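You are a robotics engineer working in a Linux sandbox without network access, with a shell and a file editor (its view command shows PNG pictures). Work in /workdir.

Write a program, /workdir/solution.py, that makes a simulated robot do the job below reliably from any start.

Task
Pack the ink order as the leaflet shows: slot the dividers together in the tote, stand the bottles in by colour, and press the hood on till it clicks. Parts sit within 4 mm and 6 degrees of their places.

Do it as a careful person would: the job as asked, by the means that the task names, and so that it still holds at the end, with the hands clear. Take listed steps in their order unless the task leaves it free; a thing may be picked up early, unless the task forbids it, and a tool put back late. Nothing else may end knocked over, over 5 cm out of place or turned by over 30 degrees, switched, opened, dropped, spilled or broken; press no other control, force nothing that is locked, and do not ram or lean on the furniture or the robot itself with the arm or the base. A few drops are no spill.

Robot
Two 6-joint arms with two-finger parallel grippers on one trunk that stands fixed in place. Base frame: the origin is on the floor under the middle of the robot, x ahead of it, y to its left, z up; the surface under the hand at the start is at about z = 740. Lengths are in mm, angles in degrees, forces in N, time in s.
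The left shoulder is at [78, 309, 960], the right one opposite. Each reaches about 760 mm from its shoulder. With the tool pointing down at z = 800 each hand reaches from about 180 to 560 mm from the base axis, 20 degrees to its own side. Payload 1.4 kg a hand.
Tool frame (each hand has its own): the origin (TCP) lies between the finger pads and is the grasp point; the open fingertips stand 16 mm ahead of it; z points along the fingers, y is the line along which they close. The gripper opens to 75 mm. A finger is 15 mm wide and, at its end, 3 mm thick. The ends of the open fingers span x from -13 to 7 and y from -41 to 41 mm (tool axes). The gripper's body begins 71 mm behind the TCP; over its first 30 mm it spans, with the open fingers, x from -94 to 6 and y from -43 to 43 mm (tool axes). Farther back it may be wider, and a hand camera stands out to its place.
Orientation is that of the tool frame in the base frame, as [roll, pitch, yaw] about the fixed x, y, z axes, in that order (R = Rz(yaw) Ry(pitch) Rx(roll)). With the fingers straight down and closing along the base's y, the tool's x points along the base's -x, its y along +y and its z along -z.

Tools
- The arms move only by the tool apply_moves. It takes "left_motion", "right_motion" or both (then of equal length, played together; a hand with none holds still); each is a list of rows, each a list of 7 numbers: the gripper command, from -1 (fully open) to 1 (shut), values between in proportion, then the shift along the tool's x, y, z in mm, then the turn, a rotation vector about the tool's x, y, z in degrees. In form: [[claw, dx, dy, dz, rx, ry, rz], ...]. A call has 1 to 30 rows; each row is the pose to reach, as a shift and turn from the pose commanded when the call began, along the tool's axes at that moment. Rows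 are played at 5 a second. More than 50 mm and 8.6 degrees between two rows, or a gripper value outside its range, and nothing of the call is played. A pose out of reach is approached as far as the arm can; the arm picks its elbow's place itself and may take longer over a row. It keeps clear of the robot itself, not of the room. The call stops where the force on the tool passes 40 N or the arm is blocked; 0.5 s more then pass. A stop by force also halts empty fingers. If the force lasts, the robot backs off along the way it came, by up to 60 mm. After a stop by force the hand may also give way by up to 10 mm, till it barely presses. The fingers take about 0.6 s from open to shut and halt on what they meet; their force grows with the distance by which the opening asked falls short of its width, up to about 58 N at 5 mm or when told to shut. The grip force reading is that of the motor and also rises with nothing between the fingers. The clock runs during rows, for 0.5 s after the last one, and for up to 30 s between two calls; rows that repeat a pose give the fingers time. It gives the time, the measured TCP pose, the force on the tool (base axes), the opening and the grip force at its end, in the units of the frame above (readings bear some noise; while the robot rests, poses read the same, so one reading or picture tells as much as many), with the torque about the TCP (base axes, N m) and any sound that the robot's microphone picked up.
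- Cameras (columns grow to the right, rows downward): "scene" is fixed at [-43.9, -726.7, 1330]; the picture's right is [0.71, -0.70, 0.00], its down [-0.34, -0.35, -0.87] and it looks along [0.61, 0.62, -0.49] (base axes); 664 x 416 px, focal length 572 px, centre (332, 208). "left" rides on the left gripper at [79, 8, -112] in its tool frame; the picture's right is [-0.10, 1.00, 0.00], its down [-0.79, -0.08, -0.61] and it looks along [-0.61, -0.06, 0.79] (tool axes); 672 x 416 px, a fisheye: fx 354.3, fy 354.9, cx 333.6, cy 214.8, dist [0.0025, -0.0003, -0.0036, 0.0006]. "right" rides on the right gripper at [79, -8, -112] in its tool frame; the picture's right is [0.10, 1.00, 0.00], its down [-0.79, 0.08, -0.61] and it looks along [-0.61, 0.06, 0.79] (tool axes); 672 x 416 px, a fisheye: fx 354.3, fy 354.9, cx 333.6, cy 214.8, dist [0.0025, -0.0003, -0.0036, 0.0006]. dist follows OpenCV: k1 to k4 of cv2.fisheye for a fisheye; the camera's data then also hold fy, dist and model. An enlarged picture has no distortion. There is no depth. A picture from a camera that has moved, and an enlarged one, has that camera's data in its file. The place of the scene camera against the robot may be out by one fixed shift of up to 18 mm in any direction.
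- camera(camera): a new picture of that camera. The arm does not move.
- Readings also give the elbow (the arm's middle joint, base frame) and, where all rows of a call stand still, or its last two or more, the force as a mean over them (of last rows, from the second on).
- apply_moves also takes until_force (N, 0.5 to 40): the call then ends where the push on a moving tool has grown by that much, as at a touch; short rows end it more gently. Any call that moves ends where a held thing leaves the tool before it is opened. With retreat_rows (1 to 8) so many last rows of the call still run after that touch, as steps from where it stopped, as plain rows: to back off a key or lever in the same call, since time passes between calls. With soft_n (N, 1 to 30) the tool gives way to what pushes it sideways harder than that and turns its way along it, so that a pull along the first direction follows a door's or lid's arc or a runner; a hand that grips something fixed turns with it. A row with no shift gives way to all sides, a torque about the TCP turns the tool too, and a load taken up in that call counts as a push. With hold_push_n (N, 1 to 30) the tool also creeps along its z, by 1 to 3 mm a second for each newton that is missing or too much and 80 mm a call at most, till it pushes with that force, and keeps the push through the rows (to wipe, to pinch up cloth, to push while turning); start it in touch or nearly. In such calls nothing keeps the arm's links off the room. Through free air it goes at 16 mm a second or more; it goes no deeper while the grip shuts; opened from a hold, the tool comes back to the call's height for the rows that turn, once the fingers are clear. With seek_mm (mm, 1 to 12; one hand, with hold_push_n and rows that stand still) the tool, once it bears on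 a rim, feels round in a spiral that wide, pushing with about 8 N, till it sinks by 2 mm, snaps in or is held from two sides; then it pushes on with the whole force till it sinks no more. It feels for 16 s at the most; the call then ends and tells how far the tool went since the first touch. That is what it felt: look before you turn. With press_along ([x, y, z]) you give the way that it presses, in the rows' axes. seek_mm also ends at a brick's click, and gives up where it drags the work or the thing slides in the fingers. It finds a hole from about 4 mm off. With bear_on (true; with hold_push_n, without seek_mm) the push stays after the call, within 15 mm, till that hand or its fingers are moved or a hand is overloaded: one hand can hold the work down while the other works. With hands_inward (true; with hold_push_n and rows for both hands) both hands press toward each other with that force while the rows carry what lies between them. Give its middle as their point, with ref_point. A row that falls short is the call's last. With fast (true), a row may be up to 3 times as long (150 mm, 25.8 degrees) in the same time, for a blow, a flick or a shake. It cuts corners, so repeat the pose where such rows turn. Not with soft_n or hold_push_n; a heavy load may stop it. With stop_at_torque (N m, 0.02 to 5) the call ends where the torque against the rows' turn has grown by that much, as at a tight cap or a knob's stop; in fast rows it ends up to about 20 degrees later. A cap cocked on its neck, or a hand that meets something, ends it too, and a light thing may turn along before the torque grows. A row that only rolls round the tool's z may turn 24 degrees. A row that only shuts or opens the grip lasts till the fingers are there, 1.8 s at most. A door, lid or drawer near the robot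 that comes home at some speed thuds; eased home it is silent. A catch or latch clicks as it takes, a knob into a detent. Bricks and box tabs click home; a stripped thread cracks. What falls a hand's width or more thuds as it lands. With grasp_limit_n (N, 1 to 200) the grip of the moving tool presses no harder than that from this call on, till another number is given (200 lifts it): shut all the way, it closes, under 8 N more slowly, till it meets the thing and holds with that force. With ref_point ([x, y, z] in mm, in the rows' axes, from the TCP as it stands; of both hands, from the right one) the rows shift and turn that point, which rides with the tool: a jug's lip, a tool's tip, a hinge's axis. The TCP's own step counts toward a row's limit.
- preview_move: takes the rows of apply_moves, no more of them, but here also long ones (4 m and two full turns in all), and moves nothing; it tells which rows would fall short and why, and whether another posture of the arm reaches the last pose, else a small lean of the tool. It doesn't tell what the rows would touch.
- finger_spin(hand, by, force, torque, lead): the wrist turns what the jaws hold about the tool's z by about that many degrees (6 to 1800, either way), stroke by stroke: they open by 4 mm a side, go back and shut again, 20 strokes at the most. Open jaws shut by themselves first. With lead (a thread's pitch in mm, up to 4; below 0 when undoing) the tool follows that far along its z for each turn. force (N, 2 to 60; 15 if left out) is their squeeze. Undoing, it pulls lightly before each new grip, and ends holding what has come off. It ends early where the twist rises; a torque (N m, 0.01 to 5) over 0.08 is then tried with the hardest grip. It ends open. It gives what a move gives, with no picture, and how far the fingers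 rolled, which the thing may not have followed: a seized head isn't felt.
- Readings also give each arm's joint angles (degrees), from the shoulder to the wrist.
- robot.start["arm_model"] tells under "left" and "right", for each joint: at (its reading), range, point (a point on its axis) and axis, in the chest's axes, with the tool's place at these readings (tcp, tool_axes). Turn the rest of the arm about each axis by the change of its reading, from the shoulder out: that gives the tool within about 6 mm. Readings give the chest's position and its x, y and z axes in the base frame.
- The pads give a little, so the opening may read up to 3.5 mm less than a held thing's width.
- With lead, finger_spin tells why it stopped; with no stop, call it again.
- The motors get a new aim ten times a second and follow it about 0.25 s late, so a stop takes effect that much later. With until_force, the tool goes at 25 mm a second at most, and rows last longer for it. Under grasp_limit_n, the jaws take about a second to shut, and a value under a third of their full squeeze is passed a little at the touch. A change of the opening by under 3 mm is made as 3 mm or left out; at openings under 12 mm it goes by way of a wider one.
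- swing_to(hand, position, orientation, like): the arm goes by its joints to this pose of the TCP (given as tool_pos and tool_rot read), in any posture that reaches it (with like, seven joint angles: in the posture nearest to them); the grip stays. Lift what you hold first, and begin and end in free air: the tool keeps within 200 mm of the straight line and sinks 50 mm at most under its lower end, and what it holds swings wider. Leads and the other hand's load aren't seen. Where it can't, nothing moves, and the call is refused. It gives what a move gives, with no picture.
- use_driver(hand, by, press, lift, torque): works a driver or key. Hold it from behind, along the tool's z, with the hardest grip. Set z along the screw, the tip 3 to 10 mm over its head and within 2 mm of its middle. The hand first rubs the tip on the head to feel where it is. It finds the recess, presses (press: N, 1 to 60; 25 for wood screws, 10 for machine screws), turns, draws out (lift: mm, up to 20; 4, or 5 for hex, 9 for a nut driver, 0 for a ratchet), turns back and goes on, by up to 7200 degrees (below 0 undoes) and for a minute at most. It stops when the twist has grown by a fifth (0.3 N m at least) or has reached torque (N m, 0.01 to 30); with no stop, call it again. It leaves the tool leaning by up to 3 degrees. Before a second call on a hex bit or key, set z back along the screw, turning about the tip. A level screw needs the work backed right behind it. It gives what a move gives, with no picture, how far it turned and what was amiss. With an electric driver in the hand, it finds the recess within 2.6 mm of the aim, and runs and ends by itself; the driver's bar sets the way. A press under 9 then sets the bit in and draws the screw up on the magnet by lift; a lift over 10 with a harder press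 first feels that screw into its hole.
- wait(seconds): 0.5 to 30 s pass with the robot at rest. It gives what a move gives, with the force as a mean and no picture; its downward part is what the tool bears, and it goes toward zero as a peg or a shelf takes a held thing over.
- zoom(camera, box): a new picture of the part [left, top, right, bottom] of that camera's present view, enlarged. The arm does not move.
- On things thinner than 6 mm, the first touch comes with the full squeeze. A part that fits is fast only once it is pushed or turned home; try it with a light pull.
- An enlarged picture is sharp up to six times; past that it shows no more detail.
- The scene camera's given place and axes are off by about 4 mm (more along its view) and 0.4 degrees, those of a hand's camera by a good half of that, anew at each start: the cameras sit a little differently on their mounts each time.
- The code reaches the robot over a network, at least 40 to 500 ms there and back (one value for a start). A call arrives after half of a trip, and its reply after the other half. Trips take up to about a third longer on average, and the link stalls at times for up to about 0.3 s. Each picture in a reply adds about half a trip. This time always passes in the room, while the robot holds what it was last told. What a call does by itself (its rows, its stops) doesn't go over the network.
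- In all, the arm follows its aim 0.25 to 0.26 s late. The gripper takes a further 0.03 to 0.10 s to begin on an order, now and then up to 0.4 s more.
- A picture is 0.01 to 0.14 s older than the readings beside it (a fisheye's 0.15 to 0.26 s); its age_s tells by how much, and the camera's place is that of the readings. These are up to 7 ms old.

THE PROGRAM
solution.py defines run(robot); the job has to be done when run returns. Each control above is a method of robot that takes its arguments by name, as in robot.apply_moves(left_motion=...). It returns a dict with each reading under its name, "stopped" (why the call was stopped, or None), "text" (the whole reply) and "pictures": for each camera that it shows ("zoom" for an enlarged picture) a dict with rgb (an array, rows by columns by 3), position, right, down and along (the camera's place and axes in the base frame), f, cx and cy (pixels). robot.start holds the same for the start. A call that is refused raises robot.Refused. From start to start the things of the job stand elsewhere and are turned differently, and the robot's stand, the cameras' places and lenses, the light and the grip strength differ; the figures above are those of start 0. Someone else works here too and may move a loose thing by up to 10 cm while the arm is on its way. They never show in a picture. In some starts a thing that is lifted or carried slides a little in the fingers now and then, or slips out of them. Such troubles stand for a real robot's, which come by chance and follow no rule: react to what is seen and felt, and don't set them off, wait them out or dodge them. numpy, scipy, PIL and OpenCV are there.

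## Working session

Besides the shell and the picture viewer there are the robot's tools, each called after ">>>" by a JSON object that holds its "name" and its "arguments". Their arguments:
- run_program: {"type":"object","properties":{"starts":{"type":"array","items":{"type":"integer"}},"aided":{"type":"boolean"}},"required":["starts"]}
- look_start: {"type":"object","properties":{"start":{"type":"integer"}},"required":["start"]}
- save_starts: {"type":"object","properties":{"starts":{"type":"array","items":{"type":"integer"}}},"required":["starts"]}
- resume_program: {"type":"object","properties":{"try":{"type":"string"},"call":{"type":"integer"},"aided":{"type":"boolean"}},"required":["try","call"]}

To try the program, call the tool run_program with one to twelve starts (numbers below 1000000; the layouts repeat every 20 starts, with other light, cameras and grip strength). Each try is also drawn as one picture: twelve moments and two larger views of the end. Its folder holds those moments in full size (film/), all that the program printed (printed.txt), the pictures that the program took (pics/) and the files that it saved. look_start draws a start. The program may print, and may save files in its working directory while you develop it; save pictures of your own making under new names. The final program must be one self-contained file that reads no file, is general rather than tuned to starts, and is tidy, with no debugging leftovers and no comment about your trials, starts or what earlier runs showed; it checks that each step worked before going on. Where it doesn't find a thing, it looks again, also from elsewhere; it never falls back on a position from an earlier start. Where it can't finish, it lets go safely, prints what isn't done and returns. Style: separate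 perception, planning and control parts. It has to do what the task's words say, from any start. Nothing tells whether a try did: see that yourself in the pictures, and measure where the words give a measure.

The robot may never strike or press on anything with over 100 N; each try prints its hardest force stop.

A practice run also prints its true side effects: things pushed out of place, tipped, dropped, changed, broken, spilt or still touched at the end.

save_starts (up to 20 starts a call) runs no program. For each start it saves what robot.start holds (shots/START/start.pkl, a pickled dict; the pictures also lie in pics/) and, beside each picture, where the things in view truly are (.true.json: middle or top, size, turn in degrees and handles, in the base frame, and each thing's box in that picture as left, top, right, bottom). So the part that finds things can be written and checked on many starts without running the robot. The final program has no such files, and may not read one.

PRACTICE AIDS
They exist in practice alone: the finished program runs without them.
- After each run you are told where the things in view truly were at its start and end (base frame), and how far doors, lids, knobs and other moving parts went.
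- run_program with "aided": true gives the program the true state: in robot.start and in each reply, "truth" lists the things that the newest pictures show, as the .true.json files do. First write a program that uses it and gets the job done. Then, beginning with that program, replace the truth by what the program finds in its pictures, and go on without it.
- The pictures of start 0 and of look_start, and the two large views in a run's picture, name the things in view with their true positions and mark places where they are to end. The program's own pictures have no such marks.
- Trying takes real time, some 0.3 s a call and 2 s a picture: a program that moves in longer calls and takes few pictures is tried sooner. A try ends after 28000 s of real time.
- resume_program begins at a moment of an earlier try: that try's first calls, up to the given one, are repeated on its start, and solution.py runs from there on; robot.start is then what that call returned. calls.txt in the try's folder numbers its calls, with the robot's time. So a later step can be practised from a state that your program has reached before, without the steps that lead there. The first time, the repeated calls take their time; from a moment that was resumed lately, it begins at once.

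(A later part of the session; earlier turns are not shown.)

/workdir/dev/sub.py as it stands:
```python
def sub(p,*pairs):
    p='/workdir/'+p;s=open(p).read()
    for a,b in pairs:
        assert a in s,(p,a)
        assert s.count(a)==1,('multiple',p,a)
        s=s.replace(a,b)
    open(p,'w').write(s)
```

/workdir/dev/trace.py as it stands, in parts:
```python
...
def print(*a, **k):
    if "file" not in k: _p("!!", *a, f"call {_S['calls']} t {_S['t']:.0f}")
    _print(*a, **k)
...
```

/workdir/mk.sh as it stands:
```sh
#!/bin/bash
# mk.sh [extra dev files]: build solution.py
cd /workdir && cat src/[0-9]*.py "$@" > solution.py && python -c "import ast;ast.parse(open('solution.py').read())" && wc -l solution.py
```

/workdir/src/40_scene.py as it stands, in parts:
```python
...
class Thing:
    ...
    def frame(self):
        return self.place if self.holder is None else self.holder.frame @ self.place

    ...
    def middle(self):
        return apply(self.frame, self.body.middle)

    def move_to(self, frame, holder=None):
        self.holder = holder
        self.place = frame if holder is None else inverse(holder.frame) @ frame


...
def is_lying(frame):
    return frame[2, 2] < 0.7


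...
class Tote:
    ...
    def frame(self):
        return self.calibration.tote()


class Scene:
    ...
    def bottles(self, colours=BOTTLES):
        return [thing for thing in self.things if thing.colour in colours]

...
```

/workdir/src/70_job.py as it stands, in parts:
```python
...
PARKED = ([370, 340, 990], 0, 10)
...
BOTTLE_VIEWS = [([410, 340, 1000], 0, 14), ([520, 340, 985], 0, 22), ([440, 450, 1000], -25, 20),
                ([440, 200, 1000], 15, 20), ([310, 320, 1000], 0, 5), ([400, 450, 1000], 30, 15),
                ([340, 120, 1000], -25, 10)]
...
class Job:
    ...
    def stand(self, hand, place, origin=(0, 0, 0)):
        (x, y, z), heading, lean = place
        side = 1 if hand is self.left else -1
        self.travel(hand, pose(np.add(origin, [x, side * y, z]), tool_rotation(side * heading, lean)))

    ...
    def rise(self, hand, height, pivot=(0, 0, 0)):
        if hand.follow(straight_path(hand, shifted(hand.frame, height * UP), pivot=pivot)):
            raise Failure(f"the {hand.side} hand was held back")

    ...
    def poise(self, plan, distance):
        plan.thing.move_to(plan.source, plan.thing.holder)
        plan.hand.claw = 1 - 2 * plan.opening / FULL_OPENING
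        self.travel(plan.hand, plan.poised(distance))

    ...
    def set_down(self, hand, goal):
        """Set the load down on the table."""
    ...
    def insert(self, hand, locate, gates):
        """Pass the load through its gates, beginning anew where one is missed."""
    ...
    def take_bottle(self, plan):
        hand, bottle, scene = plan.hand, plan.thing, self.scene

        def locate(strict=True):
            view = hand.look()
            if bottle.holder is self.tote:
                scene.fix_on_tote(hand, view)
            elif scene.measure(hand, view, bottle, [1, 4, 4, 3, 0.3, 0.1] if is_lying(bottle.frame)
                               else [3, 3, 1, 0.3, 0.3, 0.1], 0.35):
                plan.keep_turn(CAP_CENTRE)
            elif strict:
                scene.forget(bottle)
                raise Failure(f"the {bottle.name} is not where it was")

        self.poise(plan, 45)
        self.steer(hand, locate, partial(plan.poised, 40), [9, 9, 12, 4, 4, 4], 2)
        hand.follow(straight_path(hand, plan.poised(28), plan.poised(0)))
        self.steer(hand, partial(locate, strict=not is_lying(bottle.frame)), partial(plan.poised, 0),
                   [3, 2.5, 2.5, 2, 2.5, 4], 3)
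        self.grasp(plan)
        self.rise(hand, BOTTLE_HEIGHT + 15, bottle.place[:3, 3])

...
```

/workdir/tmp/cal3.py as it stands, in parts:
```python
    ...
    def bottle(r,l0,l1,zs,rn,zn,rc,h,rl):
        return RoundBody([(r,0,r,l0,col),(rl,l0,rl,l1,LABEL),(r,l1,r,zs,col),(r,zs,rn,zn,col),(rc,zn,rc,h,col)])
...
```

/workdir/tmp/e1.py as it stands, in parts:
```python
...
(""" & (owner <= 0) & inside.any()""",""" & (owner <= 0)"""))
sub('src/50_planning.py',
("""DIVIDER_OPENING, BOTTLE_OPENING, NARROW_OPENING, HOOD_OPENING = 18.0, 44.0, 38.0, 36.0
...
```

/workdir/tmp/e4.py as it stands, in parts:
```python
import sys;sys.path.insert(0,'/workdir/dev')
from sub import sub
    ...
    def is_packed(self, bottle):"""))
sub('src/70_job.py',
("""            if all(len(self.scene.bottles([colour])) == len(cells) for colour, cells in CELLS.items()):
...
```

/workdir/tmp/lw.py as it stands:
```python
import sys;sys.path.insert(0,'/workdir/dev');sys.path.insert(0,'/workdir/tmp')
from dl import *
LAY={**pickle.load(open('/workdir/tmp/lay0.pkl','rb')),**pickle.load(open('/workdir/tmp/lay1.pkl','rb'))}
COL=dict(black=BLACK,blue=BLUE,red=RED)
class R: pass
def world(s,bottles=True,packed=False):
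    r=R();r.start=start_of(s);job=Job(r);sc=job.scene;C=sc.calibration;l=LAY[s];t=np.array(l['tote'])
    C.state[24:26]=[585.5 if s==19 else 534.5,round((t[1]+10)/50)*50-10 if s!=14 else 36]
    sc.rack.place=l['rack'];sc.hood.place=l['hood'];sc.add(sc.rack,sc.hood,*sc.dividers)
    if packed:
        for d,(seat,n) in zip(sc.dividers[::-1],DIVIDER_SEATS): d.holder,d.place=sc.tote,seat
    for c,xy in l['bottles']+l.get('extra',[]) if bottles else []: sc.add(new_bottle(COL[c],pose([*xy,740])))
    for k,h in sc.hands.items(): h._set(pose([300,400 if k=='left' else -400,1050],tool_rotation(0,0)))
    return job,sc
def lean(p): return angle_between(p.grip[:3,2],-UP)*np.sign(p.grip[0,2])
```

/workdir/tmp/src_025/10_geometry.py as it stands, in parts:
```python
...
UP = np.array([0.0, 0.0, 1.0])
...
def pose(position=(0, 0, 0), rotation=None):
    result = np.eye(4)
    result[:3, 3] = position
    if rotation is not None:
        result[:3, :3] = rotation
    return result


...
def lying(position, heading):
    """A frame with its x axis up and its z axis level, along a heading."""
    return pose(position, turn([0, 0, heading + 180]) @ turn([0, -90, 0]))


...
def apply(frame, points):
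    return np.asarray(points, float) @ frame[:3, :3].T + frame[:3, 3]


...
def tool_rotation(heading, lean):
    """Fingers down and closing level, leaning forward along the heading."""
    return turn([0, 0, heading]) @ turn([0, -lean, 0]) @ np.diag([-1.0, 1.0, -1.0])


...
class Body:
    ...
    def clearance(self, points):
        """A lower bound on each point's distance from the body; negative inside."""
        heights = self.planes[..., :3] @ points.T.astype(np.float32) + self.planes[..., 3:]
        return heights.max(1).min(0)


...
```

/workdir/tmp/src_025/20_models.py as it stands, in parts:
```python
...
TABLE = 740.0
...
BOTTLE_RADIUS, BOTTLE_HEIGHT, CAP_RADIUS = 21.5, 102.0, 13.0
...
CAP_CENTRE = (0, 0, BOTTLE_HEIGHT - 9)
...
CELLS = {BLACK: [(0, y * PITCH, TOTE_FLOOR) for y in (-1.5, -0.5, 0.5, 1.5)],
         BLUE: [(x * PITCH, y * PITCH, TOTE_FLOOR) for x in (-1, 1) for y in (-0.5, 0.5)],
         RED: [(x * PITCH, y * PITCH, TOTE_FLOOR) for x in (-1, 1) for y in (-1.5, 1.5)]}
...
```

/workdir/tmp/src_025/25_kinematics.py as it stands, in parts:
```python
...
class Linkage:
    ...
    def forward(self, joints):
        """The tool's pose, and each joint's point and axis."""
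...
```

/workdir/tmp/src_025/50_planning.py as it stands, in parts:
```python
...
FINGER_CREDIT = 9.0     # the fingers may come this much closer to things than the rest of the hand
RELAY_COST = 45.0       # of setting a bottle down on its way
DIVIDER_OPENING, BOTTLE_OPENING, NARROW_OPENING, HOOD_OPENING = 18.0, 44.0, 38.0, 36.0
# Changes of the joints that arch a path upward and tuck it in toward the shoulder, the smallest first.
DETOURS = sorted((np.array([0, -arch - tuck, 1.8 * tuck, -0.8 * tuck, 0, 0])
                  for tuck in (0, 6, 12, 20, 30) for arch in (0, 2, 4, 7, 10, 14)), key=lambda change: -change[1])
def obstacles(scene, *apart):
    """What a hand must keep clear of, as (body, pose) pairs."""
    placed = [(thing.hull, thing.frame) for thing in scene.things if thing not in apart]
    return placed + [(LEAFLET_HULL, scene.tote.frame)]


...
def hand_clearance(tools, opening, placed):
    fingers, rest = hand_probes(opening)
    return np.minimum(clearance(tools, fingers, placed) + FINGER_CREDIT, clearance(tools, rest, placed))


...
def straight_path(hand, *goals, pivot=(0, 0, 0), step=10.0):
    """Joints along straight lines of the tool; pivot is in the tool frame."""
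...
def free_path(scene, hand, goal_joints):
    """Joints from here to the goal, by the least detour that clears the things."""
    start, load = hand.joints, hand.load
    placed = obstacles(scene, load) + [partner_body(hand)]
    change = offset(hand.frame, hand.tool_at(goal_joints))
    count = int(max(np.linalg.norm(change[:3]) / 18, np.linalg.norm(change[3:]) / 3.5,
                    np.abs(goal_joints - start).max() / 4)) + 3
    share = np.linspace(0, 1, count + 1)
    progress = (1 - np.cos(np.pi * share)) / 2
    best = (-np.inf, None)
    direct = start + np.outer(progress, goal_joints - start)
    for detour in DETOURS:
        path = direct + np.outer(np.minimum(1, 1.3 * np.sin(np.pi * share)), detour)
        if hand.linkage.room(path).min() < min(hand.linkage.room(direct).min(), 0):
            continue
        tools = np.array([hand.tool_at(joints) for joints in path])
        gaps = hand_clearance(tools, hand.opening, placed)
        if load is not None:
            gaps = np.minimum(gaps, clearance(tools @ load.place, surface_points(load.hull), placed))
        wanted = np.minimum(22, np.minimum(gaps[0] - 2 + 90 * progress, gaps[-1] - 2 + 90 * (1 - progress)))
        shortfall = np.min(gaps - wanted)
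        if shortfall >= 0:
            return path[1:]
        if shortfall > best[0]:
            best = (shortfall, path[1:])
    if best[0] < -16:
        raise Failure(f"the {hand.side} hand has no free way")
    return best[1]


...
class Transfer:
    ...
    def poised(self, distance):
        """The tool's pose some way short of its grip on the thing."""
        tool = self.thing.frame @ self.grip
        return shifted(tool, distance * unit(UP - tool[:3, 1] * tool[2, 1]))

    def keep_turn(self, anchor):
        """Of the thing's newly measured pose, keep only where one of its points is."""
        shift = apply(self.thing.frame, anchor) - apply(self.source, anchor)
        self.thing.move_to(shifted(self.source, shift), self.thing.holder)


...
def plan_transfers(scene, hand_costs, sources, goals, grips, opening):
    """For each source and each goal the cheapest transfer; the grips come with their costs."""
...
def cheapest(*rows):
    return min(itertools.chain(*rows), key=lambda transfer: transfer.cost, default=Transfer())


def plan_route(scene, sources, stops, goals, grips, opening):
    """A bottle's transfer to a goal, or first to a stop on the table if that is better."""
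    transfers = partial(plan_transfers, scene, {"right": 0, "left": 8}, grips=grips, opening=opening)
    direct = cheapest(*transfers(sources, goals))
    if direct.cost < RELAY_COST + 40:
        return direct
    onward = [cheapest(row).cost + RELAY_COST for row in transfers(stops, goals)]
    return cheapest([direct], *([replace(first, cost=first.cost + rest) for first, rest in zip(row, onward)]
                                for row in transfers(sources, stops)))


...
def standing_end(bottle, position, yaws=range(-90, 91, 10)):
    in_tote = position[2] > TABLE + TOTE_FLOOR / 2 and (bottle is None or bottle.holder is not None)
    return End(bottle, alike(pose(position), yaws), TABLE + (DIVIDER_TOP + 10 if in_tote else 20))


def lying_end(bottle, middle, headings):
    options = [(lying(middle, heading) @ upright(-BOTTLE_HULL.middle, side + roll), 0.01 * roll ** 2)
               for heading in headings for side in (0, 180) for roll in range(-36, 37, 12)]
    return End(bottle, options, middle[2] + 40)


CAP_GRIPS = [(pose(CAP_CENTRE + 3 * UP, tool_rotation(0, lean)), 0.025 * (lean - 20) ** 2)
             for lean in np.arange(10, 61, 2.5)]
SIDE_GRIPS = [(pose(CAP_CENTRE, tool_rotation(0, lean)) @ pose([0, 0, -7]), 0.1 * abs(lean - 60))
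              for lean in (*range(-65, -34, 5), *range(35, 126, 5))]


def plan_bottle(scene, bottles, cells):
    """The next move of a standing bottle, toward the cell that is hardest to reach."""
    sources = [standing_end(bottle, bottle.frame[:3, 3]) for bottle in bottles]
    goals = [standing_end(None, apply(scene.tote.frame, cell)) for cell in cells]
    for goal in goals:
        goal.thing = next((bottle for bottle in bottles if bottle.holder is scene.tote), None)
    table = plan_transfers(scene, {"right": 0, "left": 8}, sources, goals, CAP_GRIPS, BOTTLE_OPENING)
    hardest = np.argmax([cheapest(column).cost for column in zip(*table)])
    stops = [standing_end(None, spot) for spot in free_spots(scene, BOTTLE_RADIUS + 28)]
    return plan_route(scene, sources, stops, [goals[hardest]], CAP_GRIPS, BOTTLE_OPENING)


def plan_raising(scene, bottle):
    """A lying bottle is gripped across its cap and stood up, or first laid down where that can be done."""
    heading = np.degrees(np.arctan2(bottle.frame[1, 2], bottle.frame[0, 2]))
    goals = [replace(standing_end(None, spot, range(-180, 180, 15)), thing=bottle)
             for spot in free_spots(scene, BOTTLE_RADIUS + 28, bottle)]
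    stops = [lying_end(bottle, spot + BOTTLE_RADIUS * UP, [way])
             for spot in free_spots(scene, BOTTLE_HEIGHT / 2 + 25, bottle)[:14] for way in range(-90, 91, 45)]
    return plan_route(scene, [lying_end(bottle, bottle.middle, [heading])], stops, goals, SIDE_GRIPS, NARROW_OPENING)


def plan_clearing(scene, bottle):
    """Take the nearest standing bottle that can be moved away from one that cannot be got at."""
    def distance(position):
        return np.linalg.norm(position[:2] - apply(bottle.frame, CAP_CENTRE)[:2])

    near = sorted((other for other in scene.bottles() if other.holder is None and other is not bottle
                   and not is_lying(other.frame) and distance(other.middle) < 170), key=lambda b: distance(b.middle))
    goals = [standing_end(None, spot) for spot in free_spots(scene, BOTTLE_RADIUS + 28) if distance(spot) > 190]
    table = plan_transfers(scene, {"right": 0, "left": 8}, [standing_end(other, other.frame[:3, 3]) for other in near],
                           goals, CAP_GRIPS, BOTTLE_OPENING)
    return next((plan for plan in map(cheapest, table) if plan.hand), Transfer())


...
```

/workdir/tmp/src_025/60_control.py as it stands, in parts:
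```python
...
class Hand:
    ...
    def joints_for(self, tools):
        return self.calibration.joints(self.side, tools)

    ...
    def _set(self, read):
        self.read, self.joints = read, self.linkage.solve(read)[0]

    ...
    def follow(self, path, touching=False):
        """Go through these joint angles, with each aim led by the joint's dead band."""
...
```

```bash
cd /workdir; cat > tmp/g3.py <<'E'
# kinematic simulation of recovering a toppled bottle
from lw import *
import collections
def teleport(self,path,touching=False):
    self._set(self.linkage.forward(path[-1])[0]);return None
Hand.follow=teleport;Hand.reset_aim=lambda s:None
def run_case(s,seed,verbose=False):
    rng=np.random.default_rng(seed*100+s);job,sc=world(s,packed=True);out=[]
    job.see_held=lambda h:None
    for h in job.hands:
        def so(o,h=h): h.opening=o
        h.set_opening=so
    done=rng.integers(0,12);order=[c for c in CELLS for _ in range(4)]
    for k in range(done):
        c=order[k];b=[b for b in sc.bottles([c]) if b.holder is None];b=b[rng.integers(len(b))];b.holder,b.place=sc.tote,pose(CELLS[c][k%4])
    c=order[done];b=[b for b in sc.bottles([c]) if b.holder is None];b=b[rng.integers(len(b))];p0=b.place[:3,3]
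    for _ in range(200):
        hd=rng.uniform(0,360);f=lying([*(p0[:2]+rng.normal(0,35,2)),TABLE+BOTTLE_RADIUS],hd)@pose([0,0,-20])
        pts=apply(f,[(0,0,z) for z in range(5,100,10)])
        if pts[:,0].min()>285 and pts[:,0].max()<740 and clearance([np.eye(4)],pts+20*UP,obstacles(sc,b)[:-1])[0]>22 and clearance([np.eye(4)],pts,obstacles(sc,b)[:-1])[0]>21.4: break
    b.place=f;info=f"{s} {seed} done{done} mid{b.middle[:2].round(0)} hd{hd:.0f}"
    job.stand(job.left,PARKED);job.stand(job.right,BOTTLE_VIEWS[0])
    try:
        for k in range(10):
            if not is_lying(b.frame): return True,info,out
            plans=itertools.chain((plan_raising(sc,b) for _ in [0]),(plan_clearing(sc,b) for _ in [0]))
            p=next((p for p in plans if p.hand),None)
            if p is None: return False,info,out+['NOPLAN']
            out.append(('R' if p.thing is b else 'c')+p.hand.side[0]+f"{p.cost:.0f}"+('~' if is_lying(p.goal) else ''))
            h=p.hand;job.stand(h.partner,PARKED);h.opening=p.opening;job.poise(p,45);h.follow(straight_path(h,p.poised(0)))
            h.opening=25;p.thing.move_to(p.thing.frame,h);h.load=p.thing;job.rise(h,BOTTLE_HEIGHT+15,p.thing.place[:3,3]);job.set_down(h,p.goal)
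        return False,info,out+['MANY']
    except Failure as e: return False,info,out+[str(e)]
if __name__=='__main__':
    n=ok=0
    for s in range(int(sys.argv[1]),20,2):
        for seed in range(int(sys.argv[2])):
            t=time.process_time();r=run_case(s,seed);n+=1;ok+=r[0];print('ok ' if r[0] else 'BAD',r[1],*r[2],'%.0fs'%(time.process_time()-t),flush=True)
    print('total',ok,n)
E
cd tmp; export OMP_NUM_THREADS=1; (python g3.py 0 5 > l0.txt 2>&1 &  python g3.py 1 5 > l1.txt 2>&1; wait); cat l0.txt l1.txt
```

```text
ok  0 0 done10 mid[ 666. -332.] hd329 Rr125~ Rr9 8s
ok  0 1 done9 mid[ 435. -419.] hd215 Rr19 2s
ok  0 2 done0 mid[ 442. -334.] hd234 cr0 Rr67 6s
ok  0 3 done0 mid[ 425. -308.] hd149 cr0 Rr77 6s
ok  0 4 done9 mid[ 550. -292.] hd56 Rr73~ Rr9 8s
ok  2 0 done10 mid[ 557. -378.] hd262 Rr35 2s
ok  2 1 done5 mid[ 495. -201.] hd217 Rr76 1s
ok  2 2 done2 mid[ 342. -256.] hd294 Rr124~ Rr10 6s
ok  2 3 done9 mid[ 623. -322.] hd89 Rr114~ Rr9 8s
ok  2 4 done8 mid[ 635. -233.] hd312 Rr190~ Rr10 7s
ok  4 0 done8 mid[ 502. -356.] hd219 Rr43 2s
ok  4 1 done8 mid[ 489. -315.] hd149 Rr23 2s
ok  4 2 done8 mid[ 528. -342.] hd4 Rr67~ Rr9 8s
ok  4 3 done9 mid[ 546. -348.] hd285 Rr82~ Rr9 7s
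ok  4 4 done11 mid[ 601. -361.] hd136 Rr24 2s
ok  6 0 done5 mid[ 356. -375.] hd243 Rr13 1s
ok  6 1 done6 mid[ 438. -208.] hd347 Rr84~ Rr11 6s
ok  6 2 done6 mid[ 332. -430.] hd321 Rr74~ Rr11 7s
ok  6 3 done9 mid[ 578. -328.] hd306 Rr74~ Rr9 8s
ok  6 4 done9 mid[ 544. -333.] hd261 Rr84~ Rr9 7s
ok  8 0 done8 mid[ 690. -399.] hd313 Rr160~ Rr10 7s
ok  8 1 done0 mid[ 637. -292.] hd192 Rr50 1s
ok  8 2 done10 mid[ 668. -265.] hd284 Rr126~ Rr9 8s
ok  8 3 done7 mid[ 622. -424.] hd90 Rr67 2s
ok  8 4 done4 mid[ 547. -180.] hd345 Rr143~ Rr10 6s
ok  10 0 done9 mid[ 545. -318.] hd153 Rr23 2s
ok  10 1 done7 mid[ 365. -305.] hd86 Rr13 1s
ok  10 2 done3 mid[ 364. -234.] hd149 Rr21 1s
ok  10 3 done1 mid[ 307. -266.] hd242 Rr14 1s
ok  10 4 done4 mid[ 539. -217.] hd163 cr0 Rr112 10s
BAD 12 0 done7 mid[ 622. -303.] hd1 cr6 cr0 cr1 NOPLAN 22s
ok  12 1 done2 mid[ 382. -426.] hd292 Rr65 1s
ok  12 2 done0 mid[ 441. -312.] hd62 Rr143~ Rr33 3s
ok  12 3 done0 mid[ 404. -415.] hd199 Rr79 1s
ok  12 4 done10 mid[ 494. -514.] hd340 Rr68~ Rr9 7s
ok  14 0 done1 mid[ 498. -281.] hd144 cr0 cr0 Rr139 10s
BAD 14 1 done1 mid[ 651. -197.] hd4 cr2 cr3 cr41 NOPLAN 11s
ok  14 2 done0 mid[ 380. -214.] hd152 Rr27 1s
ok  14 3 done5 mid[ 432. -170.] hd241 Rl176~ Rl20 4s
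ok  14 4 done11 mid[ 618. -363.] hd346 Rr70~ Rr9 7s
ok  16 0 done6 mid[ 548. -454.] hd224 Rr17 2s
BAD 16 1 done2 mid[ 651. -272.] hd90 cr1 cr1 cr0 cr0 NOPLAN 25s
ok  16 2 done11 mid[ 549. -261.] hd159 Rr23 2s
BAD 16 3 done0 mid[ 616. -239.] hd39 cr1 cr1 cr0 Rr190~ Rl18 the left hand has no free way 19s
ok  16 4 done7 mid[ 465. -166.] hd193 Rr20 1s
ok  18 0 done10 mid[ 429. -443.] hd203 Rr25 2s
ok  18 1 done4 mid[ 399. -405.] hd78 Rr13 2s
ok  18 2 done7 mid[ 389. -230.] hd301 Rr12 2s
ok  18 3 done1 mid[ 425. -347.] hd256 Rr119~ Rr11 5s
ok  18 4 done6 mid[ 359. -445.] hd338 Rr72~ Rr9 7s
total 46 50
ok  1 0 done5 mid[ 467. -397.] hd10 Rr130~ Rr10 7s
ok  1 1 done3 mid[ 548. -384.] hd283 cr0 Rr66 8s
ok  1 2 done3 mid[ 474. -340.] hd187 Rr29 1s
ok  1 3 done2 mid[ 326. -280.] hd125 Rr14 1s
ok  1 4 done5 mid[ 331. -213.] hd308 Rr12 1s
ok  3 0 done9 mid[ 405. -307.] hd156 Rr23 1s
ok  3 1 done6 mid[ 451. -258.] hd173 Rr21 1s
ok  3 2 done3 mid[ 505. -443.] hd257 Rr35 1s
ok  3 3 done4 mid[ 298. -289.] hd99 Rr15 1s
ok  3 4 done7 mid[ 330. -432.] hd221 Rr14 1s
BAD 5 0 done8 mid[ 640. -189.] hd19 NOPLAN 8s
ok  5 1 done3 mid[ 435. -230.] hd220 cr0 Rr24 7s
ok  5 2 done6 mid[ 614. -534.] hd323 Rr159~ Rr10 7s
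ok  5 3 done3 mid[ 414. -218.] hd160 Rr88 5s
ok  5 4 done4 mid[ 344. -203.] hd317 Rr127~ Rr10 7s
ok  7 0 done11 mid[ 612. -347.] hd314 Rr76~ Rr9 8s
ok  7 1 done1 mid[ 665. -314.] hd80 Rr132 3s
ok  7 2 done1 mid[ 354. -248.] hd318 Rr108~ Rl20 4s
ok  7 3 done11 mid[ 467. -263.] hd43 Rr62~ Rr9 8s
ok  7 4 done2 mid[ 516. -312.] hd353 Rr123~ Rr22 4s
ok  9 0 done5 mid[ 626. -480.] hd280 Rr128~ Rr11 6s
ok  9 1 done6 mid[ 340. -143.] hd216 Rr22 1s
ok  9 2 done8 mid[ 444. -243.] hd50 Rr67~ Rr9 7s
ok  9 3 done7 mid[354. -91.] hd88 Rr11 1s
ok  9 4 done1 mid[ 491. -319.] hd4 Rr134~ Rl20 4s
BAD 11 0 done1 mid[ 655. -321.] hd334 cr2 cr1 NOPLAN 12s
ok  11 1 done5 mid[ 314. -277.] hd237 Rr14 1s
ok  11 2 done1 mid[ 352. -188.] hd38 Rr117~ Rl20 4s
ok  11 3 done4 mid[ 342. -172.] hd252 Rr62 1s
BAD 11 4 done2 mid[ 638. -294.] hd359 cr1 cr2 cr0 NOPLAN 15s
BAD 13 0 done10 mid[ 608. -541.] hd341 cr4 NOPLAN 14s
ok  13 1 done3 mid[ 325. -366.] hd52 Rr13 1s
BAD 13 2 done2 mid[ 674. -317.] hd301 cr4 cr1 NOPLAN 12s
ok  13 3 done3 mid[ 649. -375.] hd117 Rr116 4s
ok  13 4 done3 mid[ 640. -346.] hd157 cr1 Rr130 10s
BAD 15 0 done11 mid[ 688. -135.] hd53 NOPLAN 8s
ok  15 1 done7 mid[ 508. -192.] hd0 Rr92~ Rr10 6s
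ok  15 2 done10 mid[ 479. -498.] hd28 Rr69 2s
ok  15 3 done7 mid[ 423. -197.] hd88 Rl55 1s
ok  15 4 done4 mid[ 642. -476.] hd199 Rr27 1s
ok  17 0 done8 mid[ 612. -225.] hd265 Rr86~ Rr10 7s
ok  17 1 done1 mid[ 367. -286.] hd217 Rr25 1s
ok  17 2 done8 mid[ 500. -425.] hd123 Rr25 1s
ok  17 3 done2 mid[ 391. -248.] hd354 Rr83~ Rl20 6s
ok  17 4 done2 mid[ 538. -400.] hd292 Rr109 5s
ok  19 0 done7 mid[ 653. -431.] hd112 Rr115 6s
ok  19 1 done5 mid[ 491. -231.] hd203 Rr21 1s
BAD 19 2 done1 mid[ 702. -322.] hd294 Rr236~ Rr12 the right hand has no free way 6s
ok  19 3 done10 mid[ 519. -271.] hd127 Rr36 2s
ok  19 4 done9 mid[ 544. -324.] hd139 Rr24 2s
total 43 50
```

```bash
cd /workdir; cat > tmp/e5.py <<'E'
import sys;sys.path.insert(0,'/workdir/dev')
from sub import sub
sub('src/50_planning.py',
("""DIVIDER_OPENING, BOTTLE_OPENING, NARROW_OPENING, HOOD_OPENING = 18.0, 44.0, 38.0, 36.0
""","""DIVIDER_OPENING, BOTTLE_OPENING, NARROW_OPENING, WIDE_OPENING, HOOD_OPENING = 18.0, 44.0, 38.0, 58.0, 36.0
TRUNK_FRONT = 200.0     # the tool stays ahead of this
"""),
("""    for detour in DETOURS:
        path = direct + np.outer(np.minimum(1, 1.3 * np.sin(np.pi * share)), detour)
""","""    high = hand.joints_for(pose([400, hand.linkage.points[0, 1], TABLE + 280], tool_rotation(0, 20)))[0]
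    upward = [(high - direct) * [0, 1, 1, 1, 1, 0] * part for part in (0.4, 0.7, 1)]
    for detour in DETOURS + upward:
        path = direct + np.minimum(1, 1.3 * np.sin(np.pi * share))[:, None] * detour
"""),
("""        gaps = hand_clearance(tools, hand.opening, placed)
        if load""","""        gaps = np.minimum(hand_clearance(tools, hand.opening, placed), tools[:, 0, 3] - TRUNK_FRONT)
        if load"""),
("""def plan_route(scene, sources, stops, goals, grips, opening):
    \"\"\"A bottle's transfer to a goal, or first to a stop on the table if that is better.\"\"\"
    transfers = partial(plan_transfers, scene, {"right": 0, "left": 8}, grips=grips, opening=opening)
    direct = cheapest(*transfers(sources, goals))
    if direct.cost < RELAY_COST + 40:
        return direct
    onward = [cheapest(row).cost + RELAY_COST for row in transfers(stops, goals)]
    return cheapest([direct], *([replace(first, cost=first.cost + rest) for first, rest in zip(row, onward)]
                                for row in transfers(sources, stops)))
""","""def plan_route(scene, sources, stops, goals, hold, *relay_holds):
    \"\"\"A bottle's transfer to a goal, or first to a stop on the table if that is better.

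    A hold is a list of grips and the opening for them.
    \"\"\"
    transfers = partial(plan_transfers, scene, BOTTLE_HANDS)
    direct = cheapest(*transfers(sources, goals, *hold))
    if direct.cost < RELAY_COST + 40:
        return direct
    onward = [cheapest(row).cost + RELAY_COST for row in transfers(stops, goals, *hold)]
    return cheapest([direct], *([replace(first, cost=first.cost + rest) for first, rest in zip(row, onward)]
                                for way in (hold, *relay_holds) for row in transfers(sources, stops, *way)))
"""),
("""RELAY_COST = 45.0       # of setting a bottle down on its way
""","""RELAY_COST = 45.0       # of setting a bottle down on its way
BOTTLE_HANDS = {"right": 0, "left": 8}      # the cost of using each hand for a bottle
"""),
("""              for lean in (*range(-65, -34, 5), *range(35, 126, 5))]
""","""              for lean in (*range(-65, -34, 5), *range(35, 126, 5))]
BODY_GRIPS = [(pose([0, 0, z], tool_rotation(0, lean)) @ pose([0, 0, -6]), 40 + 0.2 * abs(lean - 110) + abs(z - 36))
              for z in (12, 36) for lean in range(70, 156, 7)]
"""),
("""    table = plan_transfers(scene, {"right": 0, "left": 8}, sources, goals, CAP_GRIPS, BOTTLE_OPENING)
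""","""    table = plan_transfers(scene, BOTTLE_HANDS, sources, goals, CAP_GRIPS, BOTTLE_OPENING)
"""),
("""[goals[hardest]], CAP_GRIPS, BOTTLE_OPENING)""","""[goals[hardest]], (CAP_GRIPS, BOTTLE_OPENING))"""),
("""    return plan_route(scene, [lying_end(bottle, bottle.middle, [heading])], stops, goals, SIDE_GRIPS, NARROW_OPENING)
""","""    return plan_route(scene, [lying_end(bottle, bottle.middle, [heading])], stops, goals,
                      (SIDE_GRIPS, NARROW_OPENING), (BODY_GRIPS, WIDE_OPENING))
"""),
("""    table = plan_transfers(scene, {"right": 0, "left": 8}, [standing_end(other, other.frame[:3, 3]) for other in near],
                           goals, CAP_GRIPS, BOTTLE_OPENING)
""","""    sources = [standing_end(other, other.frame[:3, 3]) for other in near]
    table = plan_transfers(scene, BOTTLE_HANDS, sources, goals, CAP_GRIPS, BOTTLE_OPENING)
"""))
sub('src/70_job.py',
("""        hand, bottle, scene = plan.hand, plan.thing, self.scene

        def locate(strict""","""        hand, bottle, scene = plan.hand, plan.thing, self.scene
        bottle.width = 2 * (BOTTLE_RADIUS if plan.opening == WIDE_OPENING else CAP_RADIUS)

        def locate(strict"""),
("plan.keep_turn(CAP_CENTRE)","plan.keep_turn(plan.grip[:3, 3])"))
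E
python tmp/e5.py; cd tmp; export OMP_NUM_THREADS=1; cat > g4.py <<'E'
from g3 import *
cases=[(12,0),(14,1),(16,1),(16,3),(5,0),(11,0),(11,4),(13,0),(13,2),(15,0),(19,2),(0,0),(2,4),(8,0)]
for s,seed in cases[int(sys.argv[1])::2]:
    t=time.process_time();r=run_case(s,seed);print('ok ' if r[0] else 'BAD',r[1],*r[2],'%.0fs'%(time.process_time()-t),flush=True)
E
sed -i "s/('~' if is_lying(p.goal) else '')/('~' if is_lying(p.goal) else '')+('B' if p.opening==WIDE_OPENING else '')/" g3.py;  (python g4.py 0 > l0.txt 2>&1 &  python g4.py 1 > l1.txt 2>&1; wait); cat l0.txt l1.txt
```

```text
ok  12 0 done7 mid[ 622. -303.] hd1 Rr159~B Rr11 8s
ok  16 1 done2 mid[ 651. -272.] hd90 Rr232~B Rr10 7s
ok  5 0 done8 mid[ 640. -189.] hd19 Rr206~B Rr10 9s
ok  11 4 done2 mid[ 638. -294.] hd359 Rr242~B Rl20 5s
BAD 13 2 done2 mid[ 674. -317.] hd301 cr4 cr1 NOPLAN 16s
ok  19 2 done1 mid[ 702. -322.] hd294 Rr236~ Rr12 8s
ok  2 4 done8 mid[ 635. -233.] hd312 Rr189~B Rr10 8s
BAD 14 1 done1 mid[ 651. -197.] hd4 cr2 cr3 cr41 NOPLAN 14s
ok  16 3 done0 mid[ 616. -239.] hd39 cr1 Rr192~B Rl23 14s
ok  11 0 done1 mid[ 655. -321.] hd334 Rr315~B Rl20 5s
ok  13 0 done10 mid[ 608. -541.] hd341 Rr112~B Rr9 9s
BAD 15 0 done11 mid[ 688. -135.] hd53 NOPLAN 10s
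ok  0 0 done10 mid[ 666. -332.] hd329 Rr114~B Rr9 9s
ok  8 0 done8 mid[ 690. -399.] hd313 Rr142~B Rr10 9s
```

```bash
cd /workdir; ./mk.sh dev/trace.py; cp -r src tmp/src_026
```

```text
2327 solution.py
```

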